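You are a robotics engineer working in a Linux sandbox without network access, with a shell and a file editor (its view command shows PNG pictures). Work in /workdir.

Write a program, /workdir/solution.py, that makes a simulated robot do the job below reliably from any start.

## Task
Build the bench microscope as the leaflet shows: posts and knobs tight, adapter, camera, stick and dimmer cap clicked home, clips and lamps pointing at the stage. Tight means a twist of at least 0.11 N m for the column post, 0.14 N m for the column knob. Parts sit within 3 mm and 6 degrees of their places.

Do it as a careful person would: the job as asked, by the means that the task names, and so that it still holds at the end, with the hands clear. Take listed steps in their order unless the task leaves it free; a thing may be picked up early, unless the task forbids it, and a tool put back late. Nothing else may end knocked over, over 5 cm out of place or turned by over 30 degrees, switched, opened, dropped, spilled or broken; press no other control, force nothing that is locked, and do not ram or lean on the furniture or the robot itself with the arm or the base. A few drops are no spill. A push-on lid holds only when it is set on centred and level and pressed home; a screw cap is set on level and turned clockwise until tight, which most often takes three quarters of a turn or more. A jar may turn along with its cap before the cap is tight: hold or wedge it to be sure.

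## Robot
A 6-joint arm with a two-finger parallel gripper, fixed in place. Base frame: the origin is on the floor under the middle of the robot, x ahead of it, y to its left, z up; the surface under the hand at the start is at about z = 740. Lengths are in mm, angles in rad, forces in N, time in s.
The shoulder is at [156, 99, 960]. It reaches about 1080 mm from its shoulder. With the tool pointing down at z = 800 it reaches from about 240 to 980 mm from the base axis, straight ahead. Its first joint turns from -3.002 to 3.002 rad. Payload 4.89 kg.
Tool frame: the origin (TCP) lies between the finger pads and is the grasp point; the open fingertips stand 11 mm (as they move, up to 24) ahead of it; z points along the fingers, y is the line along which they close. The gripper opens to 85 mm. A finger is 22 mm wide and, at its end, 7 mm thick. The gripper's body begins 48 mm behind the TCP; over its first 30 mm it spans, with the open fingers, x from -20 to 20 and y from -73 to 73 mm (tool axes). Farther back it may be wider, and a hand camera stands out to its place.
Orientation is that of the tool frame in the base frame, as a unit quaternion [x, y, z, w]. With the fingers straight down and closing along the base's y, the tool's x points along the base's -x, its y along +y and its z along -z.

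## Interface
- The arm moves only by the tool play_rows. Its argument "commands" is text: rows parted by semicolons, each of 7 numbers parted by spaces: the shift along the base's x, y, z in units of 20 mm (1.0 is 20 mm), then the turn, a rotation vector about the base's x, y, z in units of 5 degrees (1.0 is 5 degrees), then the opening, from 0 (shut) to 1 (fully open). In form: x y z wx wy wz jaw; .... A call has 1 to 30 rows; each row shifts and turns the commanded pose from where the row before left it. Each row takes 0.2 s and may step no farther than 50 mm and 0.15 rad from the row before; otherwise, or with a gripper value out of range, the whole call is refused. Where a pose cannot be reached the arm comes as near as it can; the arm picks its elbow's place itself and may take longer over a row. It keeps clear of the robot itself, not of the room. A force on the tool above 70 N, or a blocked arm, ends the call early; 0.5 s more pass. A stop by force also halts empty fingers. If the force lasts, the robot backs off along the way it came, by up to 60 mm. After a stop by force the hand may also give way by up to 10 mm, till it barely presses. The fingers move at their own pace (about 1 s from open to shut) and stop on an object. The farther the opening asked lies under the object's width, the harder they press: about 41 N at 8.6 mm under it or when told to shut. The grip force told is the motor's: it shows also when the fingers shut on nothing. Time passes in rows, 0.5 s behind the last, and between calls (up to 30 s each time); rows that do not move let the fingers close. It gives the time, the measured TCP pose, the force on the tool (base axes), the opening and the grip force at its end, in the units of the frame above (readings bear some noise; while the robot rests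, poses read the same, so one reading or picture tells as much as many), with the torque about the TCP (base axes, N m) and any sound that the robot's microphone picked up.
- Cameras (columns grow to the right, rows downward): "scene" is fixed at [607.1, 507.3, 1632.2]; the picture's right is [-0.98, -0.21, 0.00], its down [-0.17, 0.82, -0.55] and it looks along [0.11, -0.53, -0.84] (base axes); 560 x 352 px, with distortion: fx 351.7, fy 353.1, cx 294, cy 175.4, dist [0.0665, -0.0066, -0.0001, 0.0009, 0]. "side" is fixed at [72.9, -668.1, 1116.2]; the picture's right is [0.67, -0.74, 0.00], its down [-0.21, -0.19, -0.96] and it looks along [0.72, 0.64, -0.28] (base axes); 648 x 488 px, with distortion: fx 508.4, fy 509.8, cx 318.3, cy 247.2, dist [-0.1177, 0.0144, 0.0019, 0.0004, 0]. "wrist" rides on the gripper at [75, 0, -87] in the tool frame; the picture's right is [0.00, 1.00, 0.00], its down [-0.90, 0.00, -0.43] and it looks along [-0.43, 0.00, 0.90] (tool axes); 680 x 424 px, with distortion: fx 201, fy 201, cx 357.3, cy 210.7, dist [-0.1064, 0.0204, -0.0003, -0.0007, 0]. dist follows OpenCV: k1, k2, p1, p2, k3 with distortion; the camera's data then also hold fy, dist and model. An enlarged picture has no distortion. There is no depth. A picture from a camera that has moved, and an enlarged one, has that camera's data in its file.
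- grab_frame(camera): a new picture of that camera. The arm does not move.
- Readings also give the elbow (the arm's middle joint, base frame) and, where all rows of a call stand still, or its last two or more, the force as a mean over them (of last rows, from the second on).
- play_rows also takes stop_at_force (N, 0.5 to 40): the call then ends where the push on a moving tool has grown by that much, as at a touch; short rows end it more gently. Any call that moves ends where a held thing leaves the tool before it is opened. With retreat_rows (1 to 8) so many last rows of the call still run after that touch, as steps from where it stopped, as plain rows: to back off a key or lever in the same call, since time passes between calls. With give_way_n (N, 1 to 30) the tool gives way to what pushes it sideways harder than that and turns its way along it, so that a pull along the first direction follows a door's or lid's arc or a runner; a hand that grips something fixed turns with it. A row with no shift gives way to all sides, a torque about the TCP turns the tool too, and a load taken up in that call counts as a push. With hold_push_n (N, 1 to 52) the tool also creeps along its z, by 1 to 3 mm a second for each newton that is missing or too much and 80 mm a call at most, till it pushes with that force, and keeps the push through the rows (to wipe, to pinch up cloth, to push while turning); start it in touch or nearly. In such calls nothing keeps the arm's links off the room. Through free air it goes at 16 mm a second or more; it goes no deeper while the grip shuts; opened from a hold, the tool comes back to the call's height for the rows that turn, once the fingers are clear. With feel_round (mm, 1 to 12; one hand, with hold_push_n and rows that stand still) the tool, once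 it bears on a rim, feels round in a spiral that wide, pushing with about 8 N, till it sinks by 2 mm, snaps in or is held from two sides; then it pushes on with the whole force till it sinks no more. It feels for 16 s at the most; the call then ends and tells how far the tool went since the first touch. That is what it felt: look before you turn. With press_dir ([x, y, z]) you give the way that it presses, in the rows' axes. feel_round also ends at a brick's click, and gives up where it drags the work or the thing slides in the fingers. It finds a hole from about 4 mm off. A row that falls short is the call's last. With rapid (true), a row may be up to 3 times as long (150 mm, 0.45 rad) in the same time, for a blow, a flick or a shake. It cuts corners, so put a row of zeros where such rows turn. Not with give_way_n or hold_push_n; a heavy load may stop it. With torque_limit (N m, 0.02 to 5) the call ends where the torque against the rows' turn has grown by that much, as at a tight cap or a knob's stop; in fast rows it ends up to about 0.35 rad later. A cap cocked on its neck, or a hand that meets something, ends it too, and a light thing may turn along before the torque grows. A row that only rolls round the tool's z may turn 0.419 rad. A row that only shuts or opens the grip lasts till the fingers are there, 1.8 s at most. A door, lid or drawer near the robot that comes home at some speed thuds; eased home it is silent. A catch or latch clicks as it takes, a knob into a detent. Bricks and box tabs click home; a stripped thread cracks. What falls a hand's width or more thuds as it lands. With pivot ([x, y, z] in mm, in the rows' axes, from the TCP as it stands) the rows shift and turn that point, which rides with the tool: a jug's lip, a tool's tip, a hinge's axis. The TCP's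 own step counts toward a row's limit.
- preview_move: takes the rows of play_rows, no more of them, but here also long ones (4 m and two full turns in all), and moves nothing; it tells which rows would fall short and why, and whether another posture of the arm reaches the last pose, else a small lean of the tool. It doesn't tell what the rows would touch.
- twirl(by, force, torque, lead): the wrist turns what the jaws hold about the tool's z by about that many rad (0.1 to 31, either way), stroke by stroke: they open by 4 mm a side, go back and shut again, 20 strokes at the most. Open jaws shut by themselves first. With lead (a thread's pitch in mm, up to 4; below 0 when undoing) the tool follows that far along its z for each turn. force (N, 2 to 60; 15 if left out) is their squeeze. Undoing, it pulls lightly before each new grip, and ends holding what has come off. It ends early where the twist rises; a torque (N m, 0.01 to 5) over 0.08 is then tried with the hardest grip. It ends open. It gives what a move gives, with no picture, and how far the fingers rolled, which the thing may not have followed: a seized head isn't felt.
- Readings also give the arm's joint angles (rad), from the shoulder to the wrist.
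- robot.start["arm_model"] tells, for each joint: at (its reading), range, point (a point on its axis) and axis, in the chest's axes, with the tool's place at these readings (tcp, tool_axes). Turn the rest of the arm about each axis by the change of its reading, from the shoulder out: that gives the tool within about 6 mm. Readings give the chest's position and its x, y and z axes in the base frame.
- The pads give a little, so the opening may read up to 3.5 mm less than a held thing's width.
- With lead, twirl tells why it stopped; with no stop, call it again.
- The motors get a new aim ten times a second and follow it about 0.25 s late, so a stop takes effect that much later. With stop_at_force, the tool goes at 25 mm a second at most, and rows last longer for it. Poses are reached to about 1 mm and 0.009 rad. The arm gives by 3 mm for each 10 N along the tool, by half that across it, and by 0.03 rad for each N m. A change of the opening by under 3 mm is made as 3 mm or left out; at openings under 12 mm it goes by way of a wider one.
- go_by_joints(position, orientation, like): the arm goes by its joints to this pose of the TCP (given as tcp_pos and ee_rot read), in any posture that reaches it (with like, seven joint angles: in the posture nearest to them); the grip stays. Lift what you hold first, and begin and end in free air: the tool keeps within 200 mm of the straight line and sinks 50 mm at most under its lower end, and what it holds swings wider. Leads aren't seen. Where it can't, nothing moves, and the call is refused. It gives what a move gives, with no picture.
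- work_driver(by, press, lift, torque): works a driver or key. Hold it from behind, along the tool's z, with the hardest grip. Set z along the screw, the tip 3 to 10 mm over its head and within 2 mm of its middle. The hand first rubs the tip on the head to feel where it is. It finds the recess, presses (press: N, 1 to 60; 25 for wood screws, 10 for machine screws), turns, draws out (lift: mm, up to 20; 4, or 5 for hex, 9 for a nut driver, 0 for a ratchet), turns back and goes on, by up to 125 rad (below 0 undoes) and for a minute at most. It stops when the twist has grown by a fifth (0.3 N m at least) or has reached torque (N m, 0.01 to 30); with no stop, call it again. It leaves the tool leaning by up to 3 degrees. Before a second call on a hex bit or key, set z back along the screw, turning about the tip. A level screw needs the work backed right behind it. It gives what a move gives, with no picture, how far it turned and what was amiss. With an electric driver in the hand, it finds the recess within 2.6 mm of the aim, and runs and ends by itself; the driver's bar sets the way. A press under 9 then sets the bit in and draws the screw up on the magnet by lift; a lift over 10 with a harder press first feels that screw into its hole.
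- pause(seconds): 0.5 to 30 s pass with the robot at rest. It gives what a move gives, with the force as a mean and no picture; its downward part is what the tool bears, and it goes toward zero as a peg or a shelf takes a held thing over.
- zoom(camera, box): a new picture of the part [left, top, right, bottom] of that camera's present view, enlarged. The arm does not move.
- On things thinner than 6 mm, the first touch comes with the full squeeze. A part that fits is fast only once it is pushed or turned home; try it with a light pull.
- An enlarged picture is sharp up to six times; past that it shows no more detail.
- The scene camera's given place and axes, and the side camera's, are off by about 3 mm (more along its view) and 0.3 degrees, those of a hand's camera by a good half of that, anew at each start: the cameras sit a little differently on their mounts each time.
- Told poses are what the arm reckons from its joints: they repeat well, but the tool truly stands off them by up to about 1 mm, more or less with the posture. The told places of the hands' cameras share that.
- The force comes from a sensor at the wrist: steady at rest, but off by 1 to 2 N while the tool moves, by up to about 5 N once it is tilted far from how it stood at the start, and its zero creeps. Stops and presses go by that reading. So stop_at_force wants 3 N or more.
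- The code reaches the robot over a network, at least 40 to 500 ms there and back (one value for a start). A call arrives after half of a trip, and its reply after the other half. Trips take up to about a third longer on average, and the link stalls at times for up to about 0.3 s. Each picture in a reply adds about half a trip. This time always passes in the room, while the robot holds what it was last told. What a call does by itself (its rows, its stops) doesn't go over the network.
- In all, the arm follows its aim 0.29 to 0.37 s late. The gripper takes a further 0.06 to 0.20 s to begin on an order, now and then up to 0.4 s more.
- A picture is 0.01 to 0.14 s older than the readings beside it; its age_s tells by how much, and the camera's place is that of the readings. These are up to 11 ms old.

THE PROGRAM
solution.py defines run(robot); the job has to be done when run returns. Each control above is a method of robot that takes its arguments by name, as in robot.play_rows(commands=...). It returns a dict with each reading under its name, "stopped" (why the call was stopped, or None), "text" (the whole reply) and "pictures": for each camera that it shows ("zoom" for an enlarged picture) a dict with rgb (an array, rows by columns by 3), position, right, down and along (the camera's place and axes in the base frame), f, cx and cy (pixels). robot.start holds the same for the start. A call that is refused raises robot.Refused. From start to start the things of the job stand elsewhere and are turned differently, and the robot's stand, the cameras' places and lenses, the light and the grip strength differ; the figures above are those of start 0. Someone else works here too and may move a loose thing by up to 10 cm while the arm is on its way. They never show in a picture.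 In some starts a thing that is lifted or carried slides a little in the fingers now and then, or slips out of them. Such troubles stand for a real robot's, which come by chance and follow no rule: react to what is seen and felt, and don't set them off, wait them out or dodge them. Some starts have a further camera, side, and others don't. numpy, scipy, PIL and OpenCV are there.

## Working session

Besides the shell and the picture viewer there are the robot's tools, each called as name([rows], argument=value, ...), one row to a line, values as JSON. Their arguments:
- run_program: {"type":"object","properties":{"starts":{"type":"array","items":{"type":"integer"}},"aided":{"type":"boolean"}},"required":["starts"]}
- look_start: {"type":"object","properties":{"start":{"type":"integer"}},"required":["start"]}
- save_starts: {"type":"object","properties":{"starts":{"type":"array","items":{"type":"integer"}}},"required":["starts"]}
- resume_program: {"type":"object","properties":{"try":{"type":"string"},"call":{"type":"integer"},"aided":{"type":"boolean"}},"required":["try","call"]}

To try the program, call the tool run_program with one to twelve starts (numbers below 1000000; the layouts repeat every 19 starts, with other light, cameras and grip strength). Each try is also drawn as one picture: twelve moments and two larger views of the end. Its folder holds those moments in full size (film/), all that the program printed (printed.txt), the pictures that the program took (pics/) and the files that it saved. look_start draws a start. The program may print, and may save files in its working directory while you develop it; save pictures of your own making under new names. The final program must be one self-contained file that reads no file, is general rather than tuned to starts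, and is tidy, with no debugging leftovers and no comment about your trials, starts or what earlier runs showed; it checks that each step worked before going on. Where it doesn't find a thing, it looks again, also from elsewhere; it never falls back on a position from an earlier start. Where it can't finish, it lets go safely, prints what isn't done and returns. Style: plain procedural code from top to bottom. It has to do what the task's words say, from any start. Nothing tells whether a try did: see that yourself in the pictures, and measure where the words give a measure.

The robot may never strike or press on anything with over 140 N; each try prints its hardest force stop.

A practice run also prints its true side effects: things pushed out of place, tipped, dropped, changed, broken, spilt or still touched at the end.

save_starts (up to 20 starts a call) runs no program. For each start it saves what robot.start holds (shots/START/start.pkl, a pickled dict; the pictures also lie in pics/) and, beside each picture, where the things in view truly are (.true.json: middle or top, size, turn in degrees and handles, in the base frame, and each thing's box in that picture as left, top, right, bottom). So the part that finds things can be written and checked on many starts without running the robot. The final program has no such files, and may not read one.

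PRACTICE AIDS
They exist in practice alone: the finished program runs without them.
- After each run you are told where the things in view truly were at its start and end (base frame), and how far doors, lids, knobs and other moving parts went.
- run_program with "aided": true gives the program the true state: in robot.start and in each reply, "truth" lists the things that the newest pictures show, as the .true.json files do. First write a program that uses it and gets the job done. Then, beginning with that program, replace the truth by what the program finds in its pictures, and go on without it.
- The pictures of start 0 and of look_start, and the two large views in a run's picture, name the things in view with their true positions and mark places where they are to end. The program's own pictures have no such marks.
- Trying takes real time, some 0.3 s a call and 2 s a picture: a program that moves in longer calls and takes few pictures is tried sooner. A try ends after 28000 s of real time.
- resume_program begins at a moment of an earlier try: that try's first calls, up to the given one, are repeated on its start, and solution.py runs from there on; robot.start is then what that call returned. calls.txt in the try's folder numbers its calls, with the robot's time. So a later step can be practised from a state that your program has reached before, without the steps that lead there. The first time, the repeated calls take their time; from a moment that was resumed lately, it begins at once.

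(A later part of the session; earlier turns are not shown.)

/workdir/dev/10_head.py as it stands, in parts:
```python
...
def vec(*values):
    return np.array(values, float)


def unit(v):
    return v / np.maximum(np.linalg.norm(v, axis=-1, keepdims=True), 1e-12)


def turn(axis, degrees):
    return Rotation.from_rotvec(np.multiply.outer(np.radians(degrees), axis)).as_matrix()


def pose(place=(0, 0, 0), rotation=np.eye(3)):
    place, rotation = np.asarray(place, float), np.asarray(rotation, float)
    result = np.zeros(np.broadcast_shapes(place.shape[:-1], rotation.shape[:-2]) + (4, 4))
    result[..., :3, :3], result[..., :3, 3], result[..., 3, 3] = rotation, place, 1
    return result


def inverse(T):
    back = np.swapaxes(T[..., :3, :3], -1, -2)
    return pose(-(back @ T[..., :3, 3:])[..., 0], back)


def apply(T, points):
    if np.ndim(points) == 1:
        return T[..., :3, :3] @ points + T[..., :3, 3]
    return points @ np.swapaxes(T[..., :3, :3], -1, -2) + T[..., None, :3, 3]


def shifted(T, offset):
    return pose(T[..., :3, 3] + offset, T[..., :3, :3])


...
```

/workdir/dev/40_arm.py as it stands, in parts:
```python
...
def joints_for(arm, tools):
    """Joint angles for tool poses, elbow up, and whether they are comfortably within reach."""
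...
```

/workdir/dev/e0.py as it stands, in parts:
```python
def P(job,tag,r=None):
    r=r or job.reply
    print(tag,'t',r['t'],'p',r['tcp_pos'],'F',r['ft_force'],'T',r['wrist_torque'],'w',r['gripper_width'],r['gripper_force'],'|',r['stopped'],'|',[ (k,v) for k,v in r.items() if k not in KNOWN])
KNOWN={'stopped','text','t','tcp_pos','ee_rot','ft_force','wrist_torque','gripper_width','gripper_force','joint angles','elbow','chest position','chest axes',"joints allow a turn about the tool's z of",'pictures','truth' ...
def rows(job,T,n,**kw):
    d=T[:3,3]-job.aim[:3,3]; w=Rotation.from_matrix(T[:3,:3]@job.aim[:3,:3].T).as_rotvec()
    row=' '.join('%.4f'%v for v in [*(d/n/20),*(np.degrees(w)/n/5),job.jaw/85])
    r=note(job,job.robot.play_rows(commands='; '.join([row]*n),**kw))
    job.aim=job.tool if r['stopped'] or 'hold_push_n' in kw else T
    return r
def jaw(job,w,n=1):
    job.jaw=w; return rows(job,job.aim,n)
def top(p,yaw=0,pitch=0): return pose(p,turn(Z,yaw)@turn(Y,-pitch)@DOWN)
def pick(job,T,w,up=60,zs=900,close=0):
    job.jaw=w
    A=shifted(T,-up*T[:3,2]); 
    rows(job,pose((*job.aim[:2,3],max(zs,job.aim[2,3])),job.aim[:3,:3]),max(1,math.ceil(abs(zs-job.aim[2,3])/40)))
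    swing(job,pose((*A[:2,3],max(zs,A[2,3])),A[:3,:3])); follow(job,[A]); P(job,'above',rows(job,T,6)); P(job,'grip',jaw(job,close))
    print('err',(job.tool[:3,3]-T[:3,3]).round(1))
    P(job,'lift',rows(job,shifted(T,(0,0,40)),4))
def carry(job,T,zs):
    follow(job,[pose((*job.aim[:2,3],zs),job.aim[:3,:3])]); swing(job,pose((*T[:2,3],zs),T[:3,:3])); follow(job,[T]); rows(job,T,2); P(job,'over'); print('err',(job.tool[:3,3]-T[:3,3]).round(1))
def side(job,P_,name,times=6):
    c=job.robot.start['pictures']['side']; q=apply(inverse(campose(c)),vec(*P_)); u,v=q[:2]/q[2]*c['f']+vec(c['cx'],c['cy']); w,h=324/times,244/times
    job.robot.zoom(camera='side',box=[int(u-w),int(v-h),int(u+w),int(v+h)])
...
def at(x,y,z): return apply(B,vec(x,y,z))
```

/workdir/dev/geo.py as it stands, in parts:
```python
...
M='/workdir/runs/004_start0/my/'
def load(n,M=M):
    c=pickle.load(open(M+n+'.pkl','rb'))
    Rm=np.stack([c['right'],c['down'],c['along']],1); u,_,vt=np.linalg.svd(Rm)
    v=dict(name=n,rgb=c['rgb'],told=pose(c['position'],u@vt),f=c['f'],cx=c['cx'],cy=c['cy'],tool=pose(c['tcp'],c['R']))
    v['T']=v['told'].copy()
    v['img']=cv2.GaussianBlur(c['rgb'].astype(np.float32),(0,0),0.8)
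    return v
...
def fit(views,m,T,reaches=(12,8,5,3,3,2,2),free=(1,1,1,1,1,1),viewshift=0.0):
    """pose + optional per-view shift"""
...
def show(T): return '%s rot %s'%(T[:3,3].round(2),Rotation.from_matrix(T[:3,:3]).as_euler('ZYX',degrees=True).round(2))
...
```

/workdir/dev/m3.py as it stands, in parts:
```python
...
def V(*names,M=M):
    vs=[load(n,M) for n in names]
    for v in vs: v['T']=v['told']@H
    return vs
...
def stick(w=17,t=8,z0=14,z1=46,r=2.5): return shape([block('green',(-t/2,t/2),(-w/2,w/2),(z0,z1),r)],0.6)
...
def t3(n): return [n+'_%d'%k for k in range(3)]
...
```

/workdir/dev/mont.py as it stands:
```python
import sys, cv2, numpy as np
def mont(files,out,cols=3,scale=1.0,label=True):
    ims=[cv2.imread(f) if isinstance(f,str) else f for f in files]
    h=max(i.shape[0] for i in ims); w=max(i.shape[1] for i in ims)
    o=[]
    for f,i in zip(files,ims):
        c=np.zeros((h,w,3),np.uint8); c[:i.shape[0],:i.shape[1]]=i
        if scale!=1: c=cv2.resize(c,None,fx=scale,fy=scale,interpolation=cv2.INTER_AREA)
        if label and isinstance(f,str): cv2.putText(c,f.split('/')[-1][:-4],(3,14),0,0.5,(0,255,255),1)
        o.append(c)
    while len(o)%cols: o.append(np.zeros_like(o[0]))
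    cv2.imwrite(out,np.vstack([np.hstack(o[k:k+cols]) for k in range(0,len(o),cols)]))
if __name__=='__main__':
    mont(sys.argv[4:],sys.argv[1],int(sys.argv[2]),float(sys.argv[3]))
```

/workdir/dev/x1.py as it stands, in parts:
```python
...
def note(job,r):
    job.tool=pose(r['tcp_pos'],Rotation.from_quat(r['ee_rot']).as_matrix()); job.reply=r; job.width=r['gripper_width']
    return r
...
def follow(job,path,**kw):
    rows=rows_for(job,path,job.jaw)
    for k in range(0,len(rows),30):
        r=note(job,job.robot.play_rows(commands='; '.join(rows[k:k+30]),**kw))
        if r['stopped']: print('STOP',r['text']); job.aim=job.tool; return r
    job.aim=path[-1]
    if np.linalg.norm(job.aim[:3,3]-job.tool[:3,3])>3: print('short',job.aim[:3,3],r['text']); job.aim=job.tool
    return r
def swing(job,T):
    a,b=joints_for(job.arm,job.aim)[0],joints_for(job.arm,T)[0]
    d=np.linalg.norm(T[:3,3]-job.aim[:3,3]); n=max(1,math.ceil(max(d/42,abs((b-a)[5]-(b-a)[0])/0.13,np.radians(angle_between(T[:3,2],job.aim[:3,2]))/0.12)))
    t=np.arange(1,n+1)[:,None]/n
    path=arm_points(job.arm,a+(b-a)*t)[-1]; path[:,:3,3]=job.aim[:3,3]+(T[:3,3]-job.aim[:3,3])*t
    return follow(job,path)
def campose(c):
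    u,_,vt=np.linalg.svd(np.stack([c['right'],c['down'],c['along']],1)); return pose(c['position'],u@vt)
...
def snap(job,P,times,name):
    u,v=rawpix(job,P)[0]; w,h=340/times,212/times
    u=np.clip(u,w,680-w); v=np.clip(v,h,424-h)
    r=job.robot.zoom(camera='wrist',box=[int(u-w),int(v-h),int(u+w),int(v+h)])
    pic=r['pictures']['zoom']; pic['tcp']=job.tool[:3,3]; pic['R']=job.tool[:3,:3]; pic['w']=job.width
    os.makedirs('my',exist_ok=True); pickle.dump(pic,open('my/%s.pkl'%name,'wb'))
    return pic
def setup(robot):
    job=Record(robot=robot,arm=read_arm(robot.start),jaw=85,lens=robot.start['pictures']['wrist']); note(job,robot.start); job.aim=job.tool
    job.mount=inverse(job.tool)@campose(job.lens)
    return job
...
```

View /tmp/a.png

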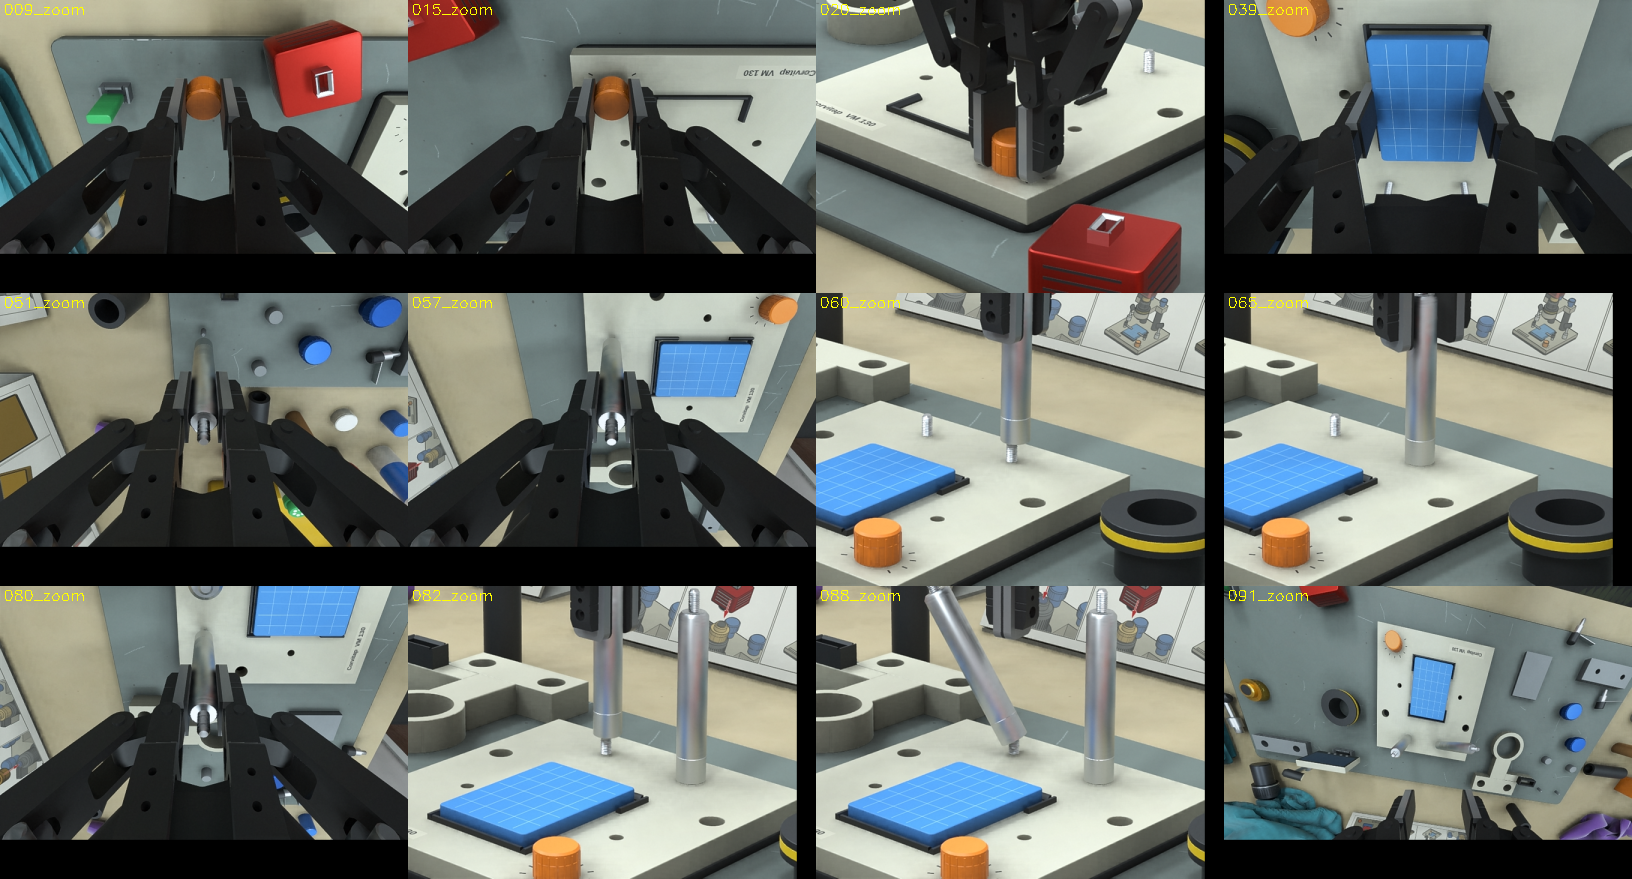

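```bash
cd /workdir/dev; python3 - <<'EOF'
s=open('e0.py').read()
s=s.replace("""'|',r['stopped'],'|',[ (k,v) for k,v in r.items() if k not in KNOWN])""","""'|',(r['stopped'] or '')[:70],'|',[ (k,v) for k,v in r.items() if k not in KNOWN and not k.startswith('stopped')],file=LOG,flush=True)""")
s=s.replace("KNOWN={","LOG=open('log.txt','w')\nKNOWN={'mean force',").replace("print('err',(job.tool[:3,3]-T[:3,3]).round(1))","print('err',(job.tool[:3,3]-T[:3,3]).round(1),file=LOG)")
open('e0.py','w').write(s)
EOF
cat > e1.py <<'EOF'
def run(robot):
    job=setup(robot)
    pick(job,top((602.6,-306.8,777),0),40)
    T=top(at(-72.2,-62.8,29+12),0); carry(job,T,860)
    for k in range(16):
        r=rows(job,shifted(job.aim,(0,0,-1.5)),2); P(job,'step %.1f'%job.aim[2,3])
        if r['ft_force'][2]>40: break
    side(job,at(-72,-63,10),'')
    P(job,'back',rows(job,job.aim,5,hold_push_n=1))
    for k in range(3): P(job,'pull',rows(job,shifted(job.aim,(0,0,1)),2))
    P(job,'push',rows(job,job.aim,10,hold_push_n=30)); print(job.reply['text'],file=LOG)
    P(job,'back',rows(job,job.aim,5,hold_push_n=1))
    jaw(job,40); 
    for y,g in ((205.75,-1),(250,1)):
        pick(job,top((855.1,y,748+82),90),40,zs=960)
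        T=top(at(69,g*30.4,82+16),90); carry(job,T,980)
        P(job,'down',rows(job,shifted(T,(0,0,-18)),12,stop_at_force=5))
        if g<0: P(job,'push',rows(job,job.aim,10,hold_push_n=8))
        else: P(job,'feel',rows(job,job.aim,3,hold_push_n=10,feel_round=3)); print(job.reply['text'],file=LOG)
        side(job,at(69,g*30,10),'')
        for k in range(6):
            P(job,'turn',rows(job,pose(job.aim[:3,3],turn(Z,-45)@job.aim[:3,:3]),6,hold_push_n=5))
        side(job,at(69,g*30,10),'')
        for k in range(4):
            r=note(job,robot.twirl(by=6.28,torque=0.16,lead=2.0)); P(job,'twirl'); job.aim=job.tool
            side(job,at(69,g*30,10),'')
            if r['stopped']: break
        jaw(job,40)
    rows(job,shifted(job.aim,(0,0,120)),4)
EOF
cat 10_head.py 40_arm.py x1.py e0.py e1.py > ../solution.py
```

```text
(no output)
```

run_program(starts=[0], aided=true)

```text
start 0: the program ran to its end; ended at 296 s after 89 calls; force stops 0; side effects: none; picture: runs/010_start0/film.png
truly, at the start (base frame, mm): stage plate middle [650.0, 93.0, 760.0], turned -88.0 degrees; stage clip middle [657.0, 246.0, 753.0], turned 101.0 degrees; spacer tube middle [786.0, 325.0, 753.0], turned 3.0 degrees; stage clip middle [584.0, 151.0, 753.0], turned 80.0 degrees; spacer tube middle [922.0, 169.0, 777.0], turned 171.0 degrees; lens arm middle [808.0, 108.0, 765.0], turned -90.0 degrees; ring light middle [755.0, -220.0, 764.0], turned -90.0 degrees; zoom lens middle [943.0, -408.0, 761.0], turned -96.0 degrees; small monitor middle [847.0, -232.0, 787.0], turned -90.0 degrees; side lamp middle [881.0, -296.0, 784.0], turned 65.0 degrees; side lamp middle [806.0, -444.0, 749.0], turned -81.0 degrees; column post middle [855.0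, 250.0, 800.0], turned 180.0 degrees; column post middle [855.0, 206.0, 800.0], turned 180.0 degrees; column knob middle [742.0, 221.0, 760.0], turned -92.0 degrees; column knob middle [689.0, 181.0, 760.0], turned 120.0 degrees; mount adapter middle [754.0, -377.0, 759.0], turned 180.0 degrees
truly, at the end (base frame, mm): stage plate middle [650.0, 93.0, 760.0], turned -88.0 degrees; stage clip middle [657.0, 246.0, 753.0], turned 101.0 degrees; spacer tube middle [786.0, 325.0, 753.0], turned 3.0 degrees; stage clip middle [584.0, 151.0, 753.0], turned 80.0 degrees; spacer tube middle [922.0, 169.0, 777.0], turned 171.0 degrees; lens arm middle [808.0, 108.0, 765.0], turned -90.0 degrees; ring light middle [755.0, -220.0, 764.0], turned -90.0 degrees; zoom lens middle [943.0, -408.0, 761.0], turned -96.0 degrees; small monitor middle [847.0, -232.0, 787.0], turned -90.0 degrees; side lamp middle [881.0, -296.0, 784.0], turned 65.0 degrees; side lamp middle [806.0, -444.0, 749.0], turned -81.0 degrees; column post middle [788.0, -42.0, 819.0], turned -172.0 degrees; column post middle [788.0, -102.0, 819.0], turned 151.0 degrees; column knob middle [742.0, 221.0, 760.0], turned -92.0 degrees; column knob middle [689.0, 181.0, 760.0], turned 120.0 degrees; mount adapter middle [754.0, -377.0, 759.0], turned 180.0 degrees
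```

```bash
cd /workdir/runs/010_start0; cat log.txt | cut -c1-260; python3 ../../dev/mont.py /tmp/a.png 5 0.5 pics/*_zoom.png
```

```text
above t 7.4 p [602.3, -306.9, 777.0] F [-0.2, 0.6, -0.3] T [-0.11, -0.05, 0.02] w 40.8 0.0 |  | []
grip t 9.1 p [602.2, -306.8, 777.1] F [0.0, 0.5, 0.0] T [-0.06, -0.04, 0.03] w 21.6 40.9 |  | []
err [-0.4  0.   0.1]
lift t 10.7 p [601.9, -306.8, 817.5] F [-0.2, 0.4, -0.9] T [-0.08, -0.01, 0.02] w 21.6 41.5 |  | []
over t 16.2 p [646.7, -135.3, 806.8] F [0.0, 0.6, -0.1] T [-0.1, 0.02, 0.04] w 21.6 41.3 |  | []
err [-0.5 -0.2 -0.2]
step 805.5 t 17.5 p [646.8, -135.4, 804.9] F [0.4, 0.0, 0.6] T [-0.02, 0.05, 0.02] w 21.6 40.7 |  | []
step 804.0 t 18.8 p [646.9, -135.1, 803.8] F [0.1, 0.5, -0.1] T [-0.09, 0.04, 0.05] w 21.6 40.4 |  | []
step 802.5 t 20.0 p [647.0, -135.1, 802.3] F [0.6, 0.9, 0.7] T [-0.06, 0.0, 0.03] w 21.6 41.0 |  | []
step 801.0 t 21.3 p [647.0, -135.1, 800.4] F [0.2, 1.4, -0.1] T [-0.21, -0.02, 0.04] w 21.6 40.8 |  | []
step 799.5 t 22.6 p [646.9, -135.1, 799.1] F [-0.5, 0.8, -0.4] T [-0.12, -0.08, 0.02] w 21.6 40.9 |  | []
step 798.0 t 23.8 p [647.2, -135.1, 797.3] F [-0.2, 1.1, -0.2] T [-0.18, -0.01, 0.01] w 21.6 40.8 |  | []
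step 796.5 t 25.1 p [647.2, -135.2, 796.7] F [-0.4, 0.9, 2.6] T [-0.11, 0.0, 0.02] w 21.6 40.8 |  | []
step 795.0 t 26.4 p [647.4, -135.3, 796.6] F [-0.5, 0.9, 4.7] T [-0.1, 0.04, 0.02] w 21.6 41.3 |  | []
step 793.5 t 27.6 p [647.4, -135.5, 796.6] F [0.1, 2.2, 9.0] T [-0.08, 0.01, 0.01] w 21.6 41.0 |  | []
step 792.0 t 28.9 p [647.4, -135.5, 796.5] F [-0.1, 2.5, 11.4] T [-0.05, 0.03, 0.02] w 21.6 40.6 |  | []
step 790.5 t 30.2 p [647.5, -135.5, 796.4] F [-1.1, 2.9, 15.9] T [-0.01, 0.03, 0.02] w 21.6 40.7 |  | []
step 789.0 t 31.4 p [647.6, -135.6, 796.3] F [-2.5, 3.7, 20.1] T [-0.03, 0.09, 0.02] w 21.6 40.9 |  | []
step 787.5 t 32.7 p [647.4, -135.0, 795.3] F [-2.6, 4.0, 21.0] T [-0.06, 0.09, 0.06] w 21.6 40.4 |  | [('heard', 'snap')]
step 786.0 t 34.0 p [647.4, -135.0, 795.3] F [-3.9, 4.2, 26.1] T [-0.03, 0.09, 0.07] w 21.6 41.0 |  | []
step 784.5 t 35.3 p [647.5, -135.1, 795.2] F [-4.5, 4.4, 28.0] T [-0.02, 0.09, 0.06] w 21.6 41.1 |  | []
step 783.0 t 36.5 p [647.6, -135.1, 795.0] F [-6.2, 5.4, 33.4] T [-0.04, 0.1, 0.01] w 21.6 40.3 |  | []
back t 38.9 p [647.7, -135.2, 794.8] F [2.2, 1.5, 0.3] T [-0.11, -0.21, -0.08] w 21.6 40.8 |  | []
pull t 40.1 p [647.7, -135.2, 794.8] F [3.7, 1.2, -2.4] T [-0.06, -0.18, -0.14] w 21.6 40.8 |  | []
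pull t 41.4 p [647.6, -135.2, 794.9] F [4.4, 0.6, -4.4] T [0.04, -0.17, -0.07] w 21.6 40.6 |  | []
pull t 42.7 p [647.5, -135.2, 794.9] F [4.9, 0.3, -6.9] T [0.07, -0.21, 0.02] w 21.6 41.1 |  | []
push t 45.5 p [647.5, -135.3, 794.5] F [-4.2, 5.0, 30.3] T [0.01, 0.1, 0.0] w 21.6 40.7 |  | []
t: 45.5
tcp_pos: [647.5, -135.3, 794.5]
ee_rot: [-0.002, 1.0, -0.001, 0.003]
ft_force: [-4.2, 5.0, 30.3]
mean force: [-3.09, 4.28, 24.98]
wrist_torque: [0.01, 0.1, 0.0]
gripper_width: 21.6
gripper_force: 40.7
joint angles: [-0.45, 0.546, 0.0, 1.848, 2.4, 1.571, -0.454]
elbow: [262.2, -90.0, 1323.1]
joints allow a turn about the tool's z of: [3.491, -2.618]
chest position: [-0.4, 0.3, 960.0]
chest axes: [[1.0, 0.0, 0.0007], [0.0, 1.0, -0.0002], [-0.0007, 0.0002, 1.0]]
back t 47.4 p [647.5, -135.3, 794.6] F [3.0, 1.5, 0.1] T [-0.07, -0.13, -0.02] w 21.6 41.2 |  | []
above t 57.7 p [854.7, 205.2, 829.6] F [-0.1, 0.5, -0.5] T [-0.08, -0.02, 0.03] w 40.4 0.1 |  | []
grip t 59.4 p [854.8, 205.2, 829.9] F [0.5, 0.4, -0.2] T [-0.08, -0.05, 0.04] w 15.9 40.7 |  | []
err [-0.3 -0.6 -0.1]
lift t 61.0 p [854.7, 205.3, 870.0] F [-0.3, 0.6, -2.6] T [-0.09, -0.03, 0.01] w 15.9 41.1 |  | []
over t 68.0 p [788.7, -103.9, 863.4] F [-0.1, 0.4, -1.8] T [-0.07, -0.02, 0.03] w 15.9 41.0 |  | []
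err [ 0.3 -0.9 -0.6]
down t 70.0 p [788.5, -103.7, 859.2] F [0.0, 1.0, -0.3] T [-0.07, 0.04, 0.03] w 15.9 40.8 | stopped in row 6: the force on the tool changed by as much as was aske | []
push t 72.9 p [788.6, -103.7, 859.1] F [-1.1, 1.1, 5.9] T [-0.01, 0.13, 0.02] w 15.9 40.5 |  | []
turn t 75.4 p [788.4, -103.1, 850.7] F [-0.4, 1.3, 2.2] T [-0.16, 0.0, 0.03] w 15.9 41.0 |  | []
turn t 77.4 p [788.6, -103.6, 850.6] F [-1.0, 0.3, 4.6] T [0.0, -0.01, 0.08] w 15.9 40.5 |  | []
turn t 79.5 p [788.5, -104.2, 850.7] F [-1.8, 0.4, 4.3] T [-0.04, -0.09, 0.03] w 15.9 41.4 |  | []
turn t 81.6 p [788.0, -104.3, 850.5] F [0.1, -1.7, 3.9] T [-0.08, 0.04, 0.05] w 15.9 40.9 |  | []
turn t 83.7 p [787.6, -104.0, 850.4] F [-3.6, 0.4, 3.1] T [-0.14, -0.04, 0.02] w 15.9 41.1 |  | []
turn t 85.7 p [787.5, -103.5, 850.3] F [-3.5, -0.1, 3.5] T [-0.08, -0.02, 0.05] w 15.9 40.5 |  | []
twirl t 122.9 p [788.4, -103.6, 848.9] F [0.3, 0.2, -0.5] T [-0.03, 0.05, 0.04] w 24.8 0.1 |  | [('fingers rolled', 6.283), ('strokes', 4)]
twirl t 152.6 p [788.0, -103.5, 848.4] F [-0.3, 0.2, 0.1] T [-0.06, -0.04, 0.0] w 24.8 0.0 |  | [('fingers rolled', 6.283), ('strokes', 4)]
twirl t 168.7 p [788.0, -103.2, 848.1] F [-0.5, 0.0, -0.6] T [-0.02, -0.07, 0.04] w 24.8 0.1 | the twist at the wrist rose to the torque asked for | [('fingers rolled', 1.78), ('strokes', 3)]
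above t 180.5 p [855.3, 249.9, 830.2] F [-0.4, 0.5, -0.3] T [-0.07, -0.03, 0.03] w 40.0 0.0 |  | []
grip t 182.2 p [855.3, 249.9, 830.4] F [-0.1, 0.5, -0.1] T [-0.04, -0.02, 0.03] w 15.9 40.5 |  | []
err [ 0.2 -0.1  0.4]
lift t 183.9 p [855.1, 249.8, 870.3] F [-0.5, -0.7, -2.9] T [0.1, -0.07, 0.01] w 15.9 40.8 |  | []
over t 190.6 p [788.7, -42.6, 864.1] F [0.1, 0.8, -1.7] T [-0.14, 0.03, 0.03] w 15.9 41.3 |  | []
err [ 0.2 -0.4  0.1]
down t 193.7 p [788.4, -42.5, 851.5] F [-0.1, 0.6, 0.0] T [-0.08, -0.01, 0.04] w 15.9 40.8 | stopped in row 12: the force on the tool changed by as much as was ask | []
feel t 198.9 p [788.1, -42.4, 851.5] F [0.2, 0.0, -2.4] T [-0.08, -0.01, 0.04] w 15.9 40.6 | stopped in row 3: it sank and bears again, or is held from two sides;  | [('the tool went since the first touch', [-0.2, 0.1, 0.0])]
t: 198.9
tcp_pos: [788.1, -42.4, 851.5]
ee_rot: [-0.705, 0.709, -0.003, 0.001]
ft_force: [0.2, 0.0, -2.4]
mean force: [-0.76, 0.61, 5.83]
wrist_torque: [-0.08, -0.01, 0.04]
gripper_width: 15.9
gripper_force: 40.6
joint angles: [-0.243, 0.7, 0.0, 1.382, 2.089, 1.573, -1.806]
elbow: [326.9, -59.0, 1285.1]
joints allow a turn about the tool's z of: [4.712, -1.222]
the tool went since the first touch: [-0.2, 0.1, 0.0]
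chest position: [0.1, -0.0, 959.9]
chest axes: [[1.0, 0.0001, -0.0001], [-0.0001, 1.0, 0.0], [0.0001, 0.0, 1.0]]
stopped in row 3: it sank and bears again, or is held from two sides; the commanded pose is now the measured one
turn t 201.4 p [789.2, -42.7, 851.3] F [2.7, -1.5, 4.8] T [0.0, 0.06, 0.03] w 15.9 41.5 |  | []
turn t 203.5 p [789.4, -43.5, 851.2] F [4.5, -3.7, 1.9] T [-0.02, 0.08, 0.04] w 15.9 40.8 |  | []
turn t 205.6 p [789.0, -44.2, 851.1] F [4.0, -3.4, 1.5] T [-0.31, 0.06, 0.06] w 15.9 40.8 |  | []
turn t 207.6 p [788.3, -44.5, 850.9] F [0.7, -6.1, 4.3] T [-0.35, 0.02, 0.04] w 15.9 41.0 |  | []
turn t 209.7 p [787.3, -44.2, 851.1] F [-3.1, -5.4, 2.6] T [-0.16, -0.08, 0.07] w 15.9 40.8 |  | []
turn t 211.8 p [787.0, -43.1, 850.7] F [-2.8, -2.3, 2.7] T [-0.08, 0.11, 0.04] w 15.9 40.6 |  | []
twirl t 248.3 p [788.7, -43.5, 850.0] F [0.0, 1.0, -0.5] T [-0.16, 0.02, 0.04] w 24.8 0.0 |  | [('fingers rolled', 6.283), ('strokes', 4)]
twirl t 277.5 p [787.8, -43.5, 849.2] F [-0.4, 0.3, -0.5] T [-0.04, -0.04, 0.02] w 24.8 0.1 |  | [('fingers rolled', 6.283), ('strokes', 4)]
twirl t 292.6 p [788.2, -43.6, 849.1] F [0.6, 0.3, -1.1] T [-0.03, 0.09, 0.04] w 24.8 0.2 | the twist at the wrist rose to the torque asked for | [('fingers rolled', 1.396), ('strokes', 3)]
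```

```bash
cd /workdir
cd dev; export OMP_NUM_THREADS=1 OPENBLAS_NUM_THREADS=1; python3 - <<'EOF'
from geo import *
import mont
ims=[]
for n in ['cam_0','cam_1','cam_2','stick_0','stick_1','stick_2','monitor_0','monitor_1','monitor_2','lamp_0','lampL_0','arm_1']:
    v=load(n); ims.append((255*(v['rgb'][:,:,::-1]/255.)**0.7).astype(np.uint8))
mont.mont(ims,'/tmp/a.png',3,0.85)
EOF
```

```text
(no output)
```

View /tmp/a.png

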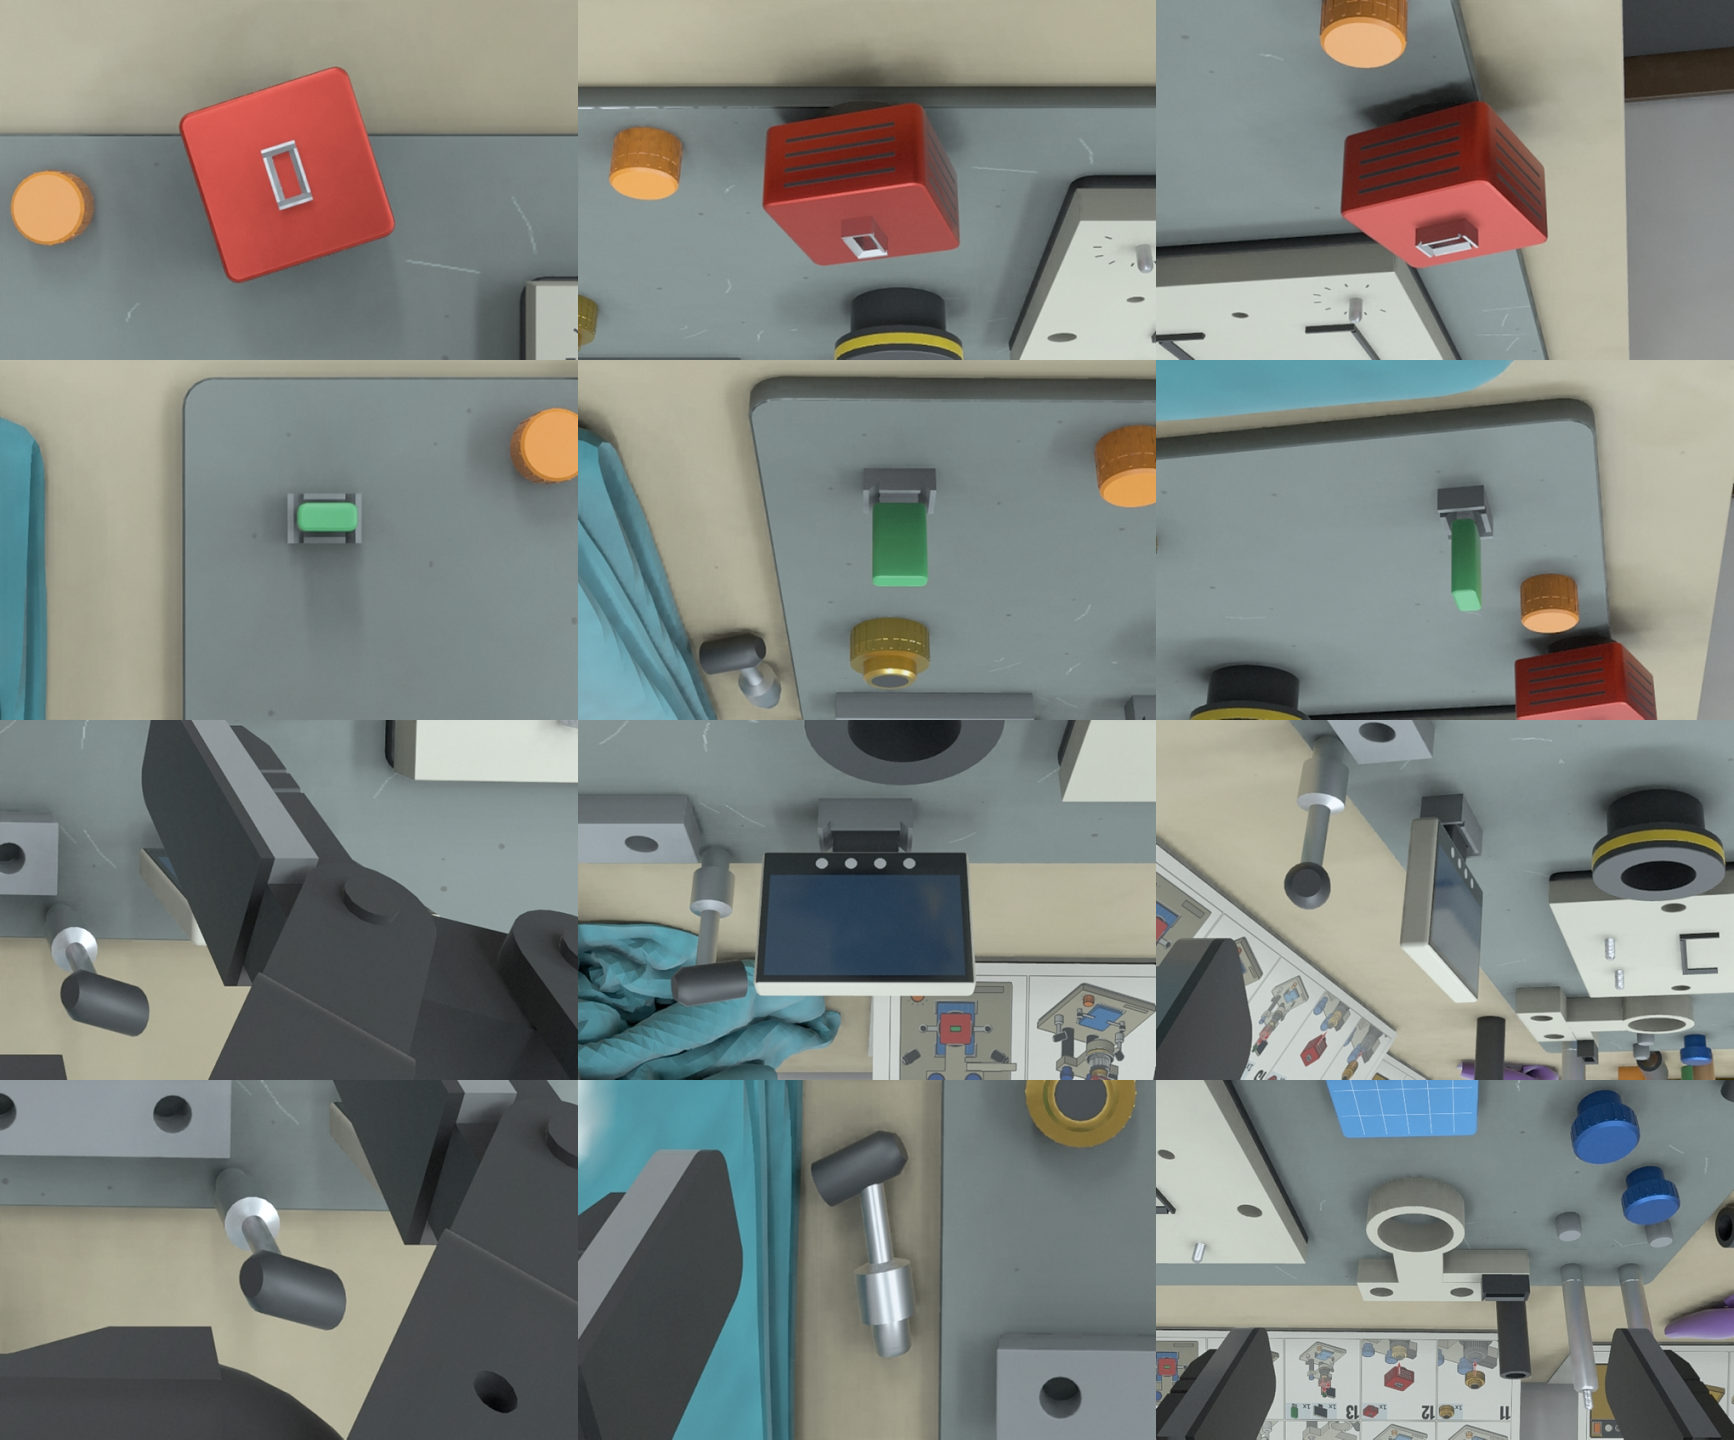

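```bash
cd /workdir/dev; export OMP_NUM_THREADS=1 OPENBLAS_NUM_THREADS=1; python3 - <<'EOF'
from m3 import *
def tri(vs,uvs):
    A=0;b=0
    for v,uv in zip(vs,uvs):
        d=unit(v['T'][:3,:3]@vec((uv[0]-v['cx'])/v['f'],(uv[1]-v['cy'])/v['f'],1)); M=np.eye(3)-np.outer(d,d); A=A+M; b=b+M@v['T'][:3,3]
    return np.linalg.solve(A,b).round(1)
s=lambda x,y,c,r:((x-578*c)/0.85,(y-360.4*r)/0.85)
print('stick top',tri(V(*t3('stick')),[s(327,517,0,1),s(900,581,1,1),s(1468,600,2,1)]))
print('cam socket',tri(V(*t3('cam')),[s(287,175,0,0),s(865,246,1,0),s(1447,245,2,0)]))
vs=V(*t3('stick')); T,s_=fit(vs,stick(),pose((*tri(vs,[s(327,517,0,1),s(900,581,1,1),s(1468,600,2,1)])[:2],748)),free=(1,1,1,0,0,1)); print(show(T),s_)
import json
print([ (i,'side' in pickle.load(open(f'../shots/{i}/start.pkl','rb'))['pictures']) for i in range(19)])
for t in pickle.load(open('../data/4/truth.pkl','rb'))[1]: 
    if 'lens' in t['name']: print(t)
print(pickle.load(open('../shots/0/start.pkl','rb'))['pictures']['side']['position'],pickle.load(open('../shots/4/start.pkl','rb'))['pictures'].get('side',{}).get('position'))
EOF
```

```text
stick top [ 623.8 -377.   784.2]
cam socket [ 592.4 -234.8  790.5]
[ 624.06 -376.85  748.42] rot [0.1 0.  0. ] 0.41491052893482633
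[(0, True), (1, True), (2, True), (3, True), (4, True), (5, True), (6, True), (7, True), (8, True), (9, True), (10, True), (11, True), (12, True), (13, True), (14, True), (15, True), (16, True), (17, True), (18, True)]
{'name': 'lens arm', 'centre': [708.0, 158.0, 765.0], 'size': [122.0, 132.0, 34.0], 'yaw': -90.0, 'tilt': 0, 'foot_top_z': [748.0, 782.0]}
{'name': 'zoom lens', 'centre': [639.0, -196.0, 790.0], 'size': [42.0, 42.0, 84.0], 'yaw': 129.0, 'tilt': 0, 'foot_top_z': [748.0, 832.0]}
[  72.9 -668.1 1116.2] [  -54.3 -1023.9  1328.1]
```

```bash
cd /workdir/dev; cat > e1.py <<'EOF'
def shot(job,name,P_,half):
    c=job.robot.start['pictures']['side']; q=apply(inverse(campose(c)),P_); u,v=q[:2]/q[2]*c['f']+vec(c['cx'],c['cy']); h=half*c['f']/q[2]; w=h*648/488
    pic=job.robot.zoom(camera='side',box=[int(u-w),int(v-h),int(u+w),int(v+h)])['pictures']['zoom']
    pic['tcp']=job.tool[:3,3]; pic['R']=job.tool[:3,:3]; pic['w']=job.width; pickle.dump(pic,open('my/%s.pkl'%name,'wb'))
def display(job,name,T,w,ahead,half):
    pick(job,T,w,zs=900); snap(job,job.tool[:3,3]+ahead*job.tool[:3,2],2.5,name+'_hand')
    back=job.aim; up=pose((*back[:2,3],1000),back[:3,:3]); follow(job,[up])
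    C=campose(job.robot.start['pictures']['side'])
    for k,(yaw,tip) in enumerate([(0,0),(90,0),(45,-35)]):
        z=turn(C[:3,0],tip)@C[:3,1]; x=turn(z,yaw)@unit(np.cross(C[:3,0],z)); R=np.stack([x,np.cross(z,x),z],1)
        for d in range(330,900,20):
            c=C[:3,3]+d*C[:3,2]; S=pose(c-ahead*z,R)
            if not joints_for(job.arm,S)[1]: S=S@pose((0,0,0),turn(Z,180))
            if joints_for(job.arm,S)[1]: break
        swing(job,S); rows(job,S,2); shot(job,'%s_%d'%(name,k),c,half)
    swing(job,up); follow(job,[shifted(T,(0,0,20))]); P(job,'back',rows(job,T,8,stop_at_force=6)); jaw(job,w)
def run(robot):
    job=setup(robot); os.makedirs('my',exist_ok=True)
    if robot.start['pictures']['side']['position'][0]<0:
        display(job,'lens',top((639,-196,748+52+22)),65,30,55); return
    display(job,'stick',top((624,-376.9,800.5)),35,30,35)
    display(job,'cam',top((592.4,-234.8,790),17),70,20,40)
    display(job,'adapter',top((754.3,-376.6,775)),55,15,30)
    display(job,'ring',top((754.4,-220,792)),78,25,35)
    display(job,'lamp',top((879.6,-299,827),65),35,42,48)
    display(job,'monitor',top((846.7,-232.3,832),90),32,45,50)
    display(job,'arm',top((810.9,91.7,776),0.9),55,10,70)
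    display(job,'knob',top((742.5,220.8,785)),50,25,25)
    display(job,'post',top((855.1,205.75,830),90),40,30,60)
    rows(job,shifted(job.aim,(0,0,120)),4)
EOF
cat 10_head.py 40_arm.py x1.py e0.py e1.py > ../solution.py
```

```text
(no output)
```

run_program(starts=[0,4], aided=true)

```text
start 0: the program ran to its end; ended at 379 s after 195 calls; force stops 0; side effects: none; picture: runs/011_start0/film.png
truly, at the start (base frame, mm): stage plate middle [650.0, 93.0, 760.0], turned -88.0 degrees; stage clip middle [657.0, 246.0, 753.0], turned 101.0 degrees; spacer tube middle [786.0, 325.0, 753.0], turned 3.0 degrees; stage clip middle [584.0, 151.0, 753.0], turned 80.0 degrees; spacer tube middle [922.0, 169.0, 777.0], turned 171.0 degrees; lens arm middle [808.0, 108.0, 765.0], turned -90.0 degrees; ring light middle [755.0, -220.0, 764.0], turned -90.0 degrees; zoom lens middle [943.0, -408.0, 761.0], turned -96.0 degrees; small monitor middle [847.0, -232.0, 787.0], turned -90.0 degrees; side lamp middle [881.0, -296.0, 784.0], turned 65.0 degrees; side lamp middle [806.0, -444.0, 749.0], turned -81.0 degrees; column post middle [855.0, 250.0, 800.0], turned 180.0 degrees; column post middle [855.0, 206.0, 800.0], turned 180.0 degrees; column knob middle [742.0, 221.0, 760.0], turned -92.0 degrees; column knob middle [689.0, 181.0, 760.0], turned 120.0 degrees; mount adapter middle [754.0, -377.0, 759.0], turned 180.0 degrees
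truly, at the end (base frame, mm): stage plate middle [650.0, 93.0, 760.0], turned -88.0 degrees; stage clip middle [657.0, 246.0, 753.0], turned 101.0 degrees; spacer tube middle [786.0, 325.0, 753.0], turned 3.0 degrees; stage clip middle [584.0, 151.0, 753.0], turned 80.0 degrees; spacer tube middle [955.0, 132.0, 753.0], turned -137.0 degrees; lens arm middle [808.0, 108.0, 765.0], turned -89.0 degrees; ring light middle [753.0, -220.0, 764.0], turned -90.0 degrees; zoom lens middle [943.0, -408.0, 761.0], turned -96.0 degrees; small monitor middle [847.0, -232.0, 787.0], turned -90.0 degrees; side lamp middle [881.0, -295.0, 784.0], turned 66.0 degrees; side lamp middle [806.0, -444.0, 749.0], turned -81.0 degrees; column post middle [855.0, 250.0, 800.0], turned 180.0 degrees; column post middle [923.0, 192.0, 752.0], turned -67.0 degrees; column knob middle [743.0, 224.0, 760.0], turned -92.0 degrees; column knob middle [689.0, 181.0, 760.0], turned 120.0 degrees; mount adapter middle [754.0, -376.0, 759.0], turned 169.0 degrees
short [ 318.17655852 -448.05118545 1067.79618759] t: 224.1
tcp_pos: [314.9, -449.1, 1069.2]
ee_rot: [0.924, 0.356, -0.131, 0.052]
ft_force: [-0.1, 0.2, -1.2]
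wrist_torque: [-0.04, 0.01, 0.02]
gripper_width: 12.0
gripper_force: 41.0
joint angles: [-1.192, 0.016, 0.0, 1.796, 1.916, 1.834, 1.201]
elbow: [69.1, -4.1, 1385.0]
joints allow a turn about the tool's z of: [1.745, -4.189]
chest position: [0.1, -0.1, 959.9]
chest axes: [[1.0, 0.0, 0.0], [0.0, 1.0, 0.0], [0.0, 0.0, 1.0]]
short [ 310.94217743 -454.54104367 1034.17260255] t: 272.8
tcp_pos: [311.3, -457.5, 1034.6]
ee_rot: [0.905, -0.401, -0.059, 0.13]
ft_force: [-0.6, 0.3, -3.4]
wrist_torque: [-0.08, -0.14, 0.05]
gripper_width: 32.0
gripper_force: 40.9
joint angles: [-1.204, 0.054, 0.0, 1.848, 2.005, 1.838, 2.761]
elbow: [75.0, -19.1, 1384.0]
joints allow a turn about the tool's z of: [0.175, -5.76]
chest position: [0.1, -0.1, 959.9]
chest axes: [[1.0, 0.0, 0.0], [0.0, 1.0, 0.0], [0.0, 0.0, 1.0]]
short [855.1  205.75 850.  ] t: 374.2
tcp_pos: [859.0, 204.9, 877.4]
ee_rot: [-0.704, 0.71, -0.005, 0.006]
ft_force: [-2.2, -1.0, 50.4]
wrist_torque: [-0.15, 0.32, -0.03]
gripper_width: 5.6
gripper_force: 39.3
joint angles: [0.087, 0.906, 0.0, 0.939, 1.857, 1.571, -1.473]
elbow: [392.1, 36.2, 1222.1]
joints allow a turn about the tool's z of: [4.538, -1.571]
chest position: [-1.2, -0.2, 960.0]
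chest axes: [[1.0, 0.0, 0.0015], [0.0, 1.0, 0.0004], [-0.0015, -0.0004, 1.0]]

start 4: the program ran to its end; ended at 41 s after 21 calls; force stops 0; side effects: none; picture: runs/011_start4/film.png
truly, at the start (base frame, mm): stage plate middle [550.0, 143.0, 760.0], turned -88.0 degrees; stage clip middle [562.0, 310.0, 753.0], turned 127.0 degrees; spacer tube middle [667.0, 341.0, 777.0], turned -89.0 degrees; stage clip middle [483.0, 273.0, 754.0], turned 71.0 degrees; spacer tube middle [489.0, 67.0, 785.0], turned 129.0 degrees; lens arm middle [708.0, 158.0, 765.0], turned -90.0 degrees; ring light middle [786.0, -45.0, 764.0], turned 91.0 degrees; zoom lens middle [639.0, -196.0, 790.0], turned 129.0 degrees; small monitor middle [747.0, -182.0, 787.0], turned -90.0 degrees; side lamp middle [802.0, -206.0, 776.0], turned -68.0 degrees; side lamp middle [785.0, -349.0, 784.0], turned -47.0 degrees; column post middle [755.0, 300.0, 800.0], turned 180.0 degrees; column post middle [755.0, 256.0, 800.0], turned 180.0 degrees; column knob middle [620.0, 296.0, 760.0], turned 180.0 degrees; column knob middle [704.0, 267.0, 760.0], turned -75.0 degrees; mount adapter middle [646.0, -311.0, 759.0], turned -34.0 degrees
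truly, at the end (base frame, mm): stage plate middle [550.0, 143.0, 760.0], turned -88.0 degrees; stage clip middle [562.0, 310.0, 753.0], turned 127.0 degrees; spacer tube middle [667.0, 341.0, 777.0], turned -89.0 degrees; stage clip middle [483.0, 273.0, 754.0], turned 71.0 degrees; spacer tube middle [489.0, 67.0, 785.0], turned 129.0 degrees; lens arm middle [708.0, 158.0, 765.0], turned -90.0 degrees; ring light middle [786.0, -45.0, 764.0], turned 92.0 degrees; zoom lens middle [639.0, -196.0, 790.0], turned 128.0 degrees; small monitor middle [747.0, -182.0, 787.0], turned -90.0 degrees; side lamp middle [802.0, -206.0, 776.0], turned -68.0 degrees; side lamp middle [785.0, -349.0, 784.0], turned -47.0 degrees; column post middle [755.0, 300.0, 800.0], turned -180.0 degrees; column post middle [755.0, 256.0, 800.0], turned -180.0 degrees; column knob middle [620.0, 296.0, 760.0], turned -180.0 degrees; column knob middle [704.0, 267.0, 760.0], turned -75.0 degrees; mount adapter middle [646.0, -311.0, 759.0], turned -34.0 degrees
```

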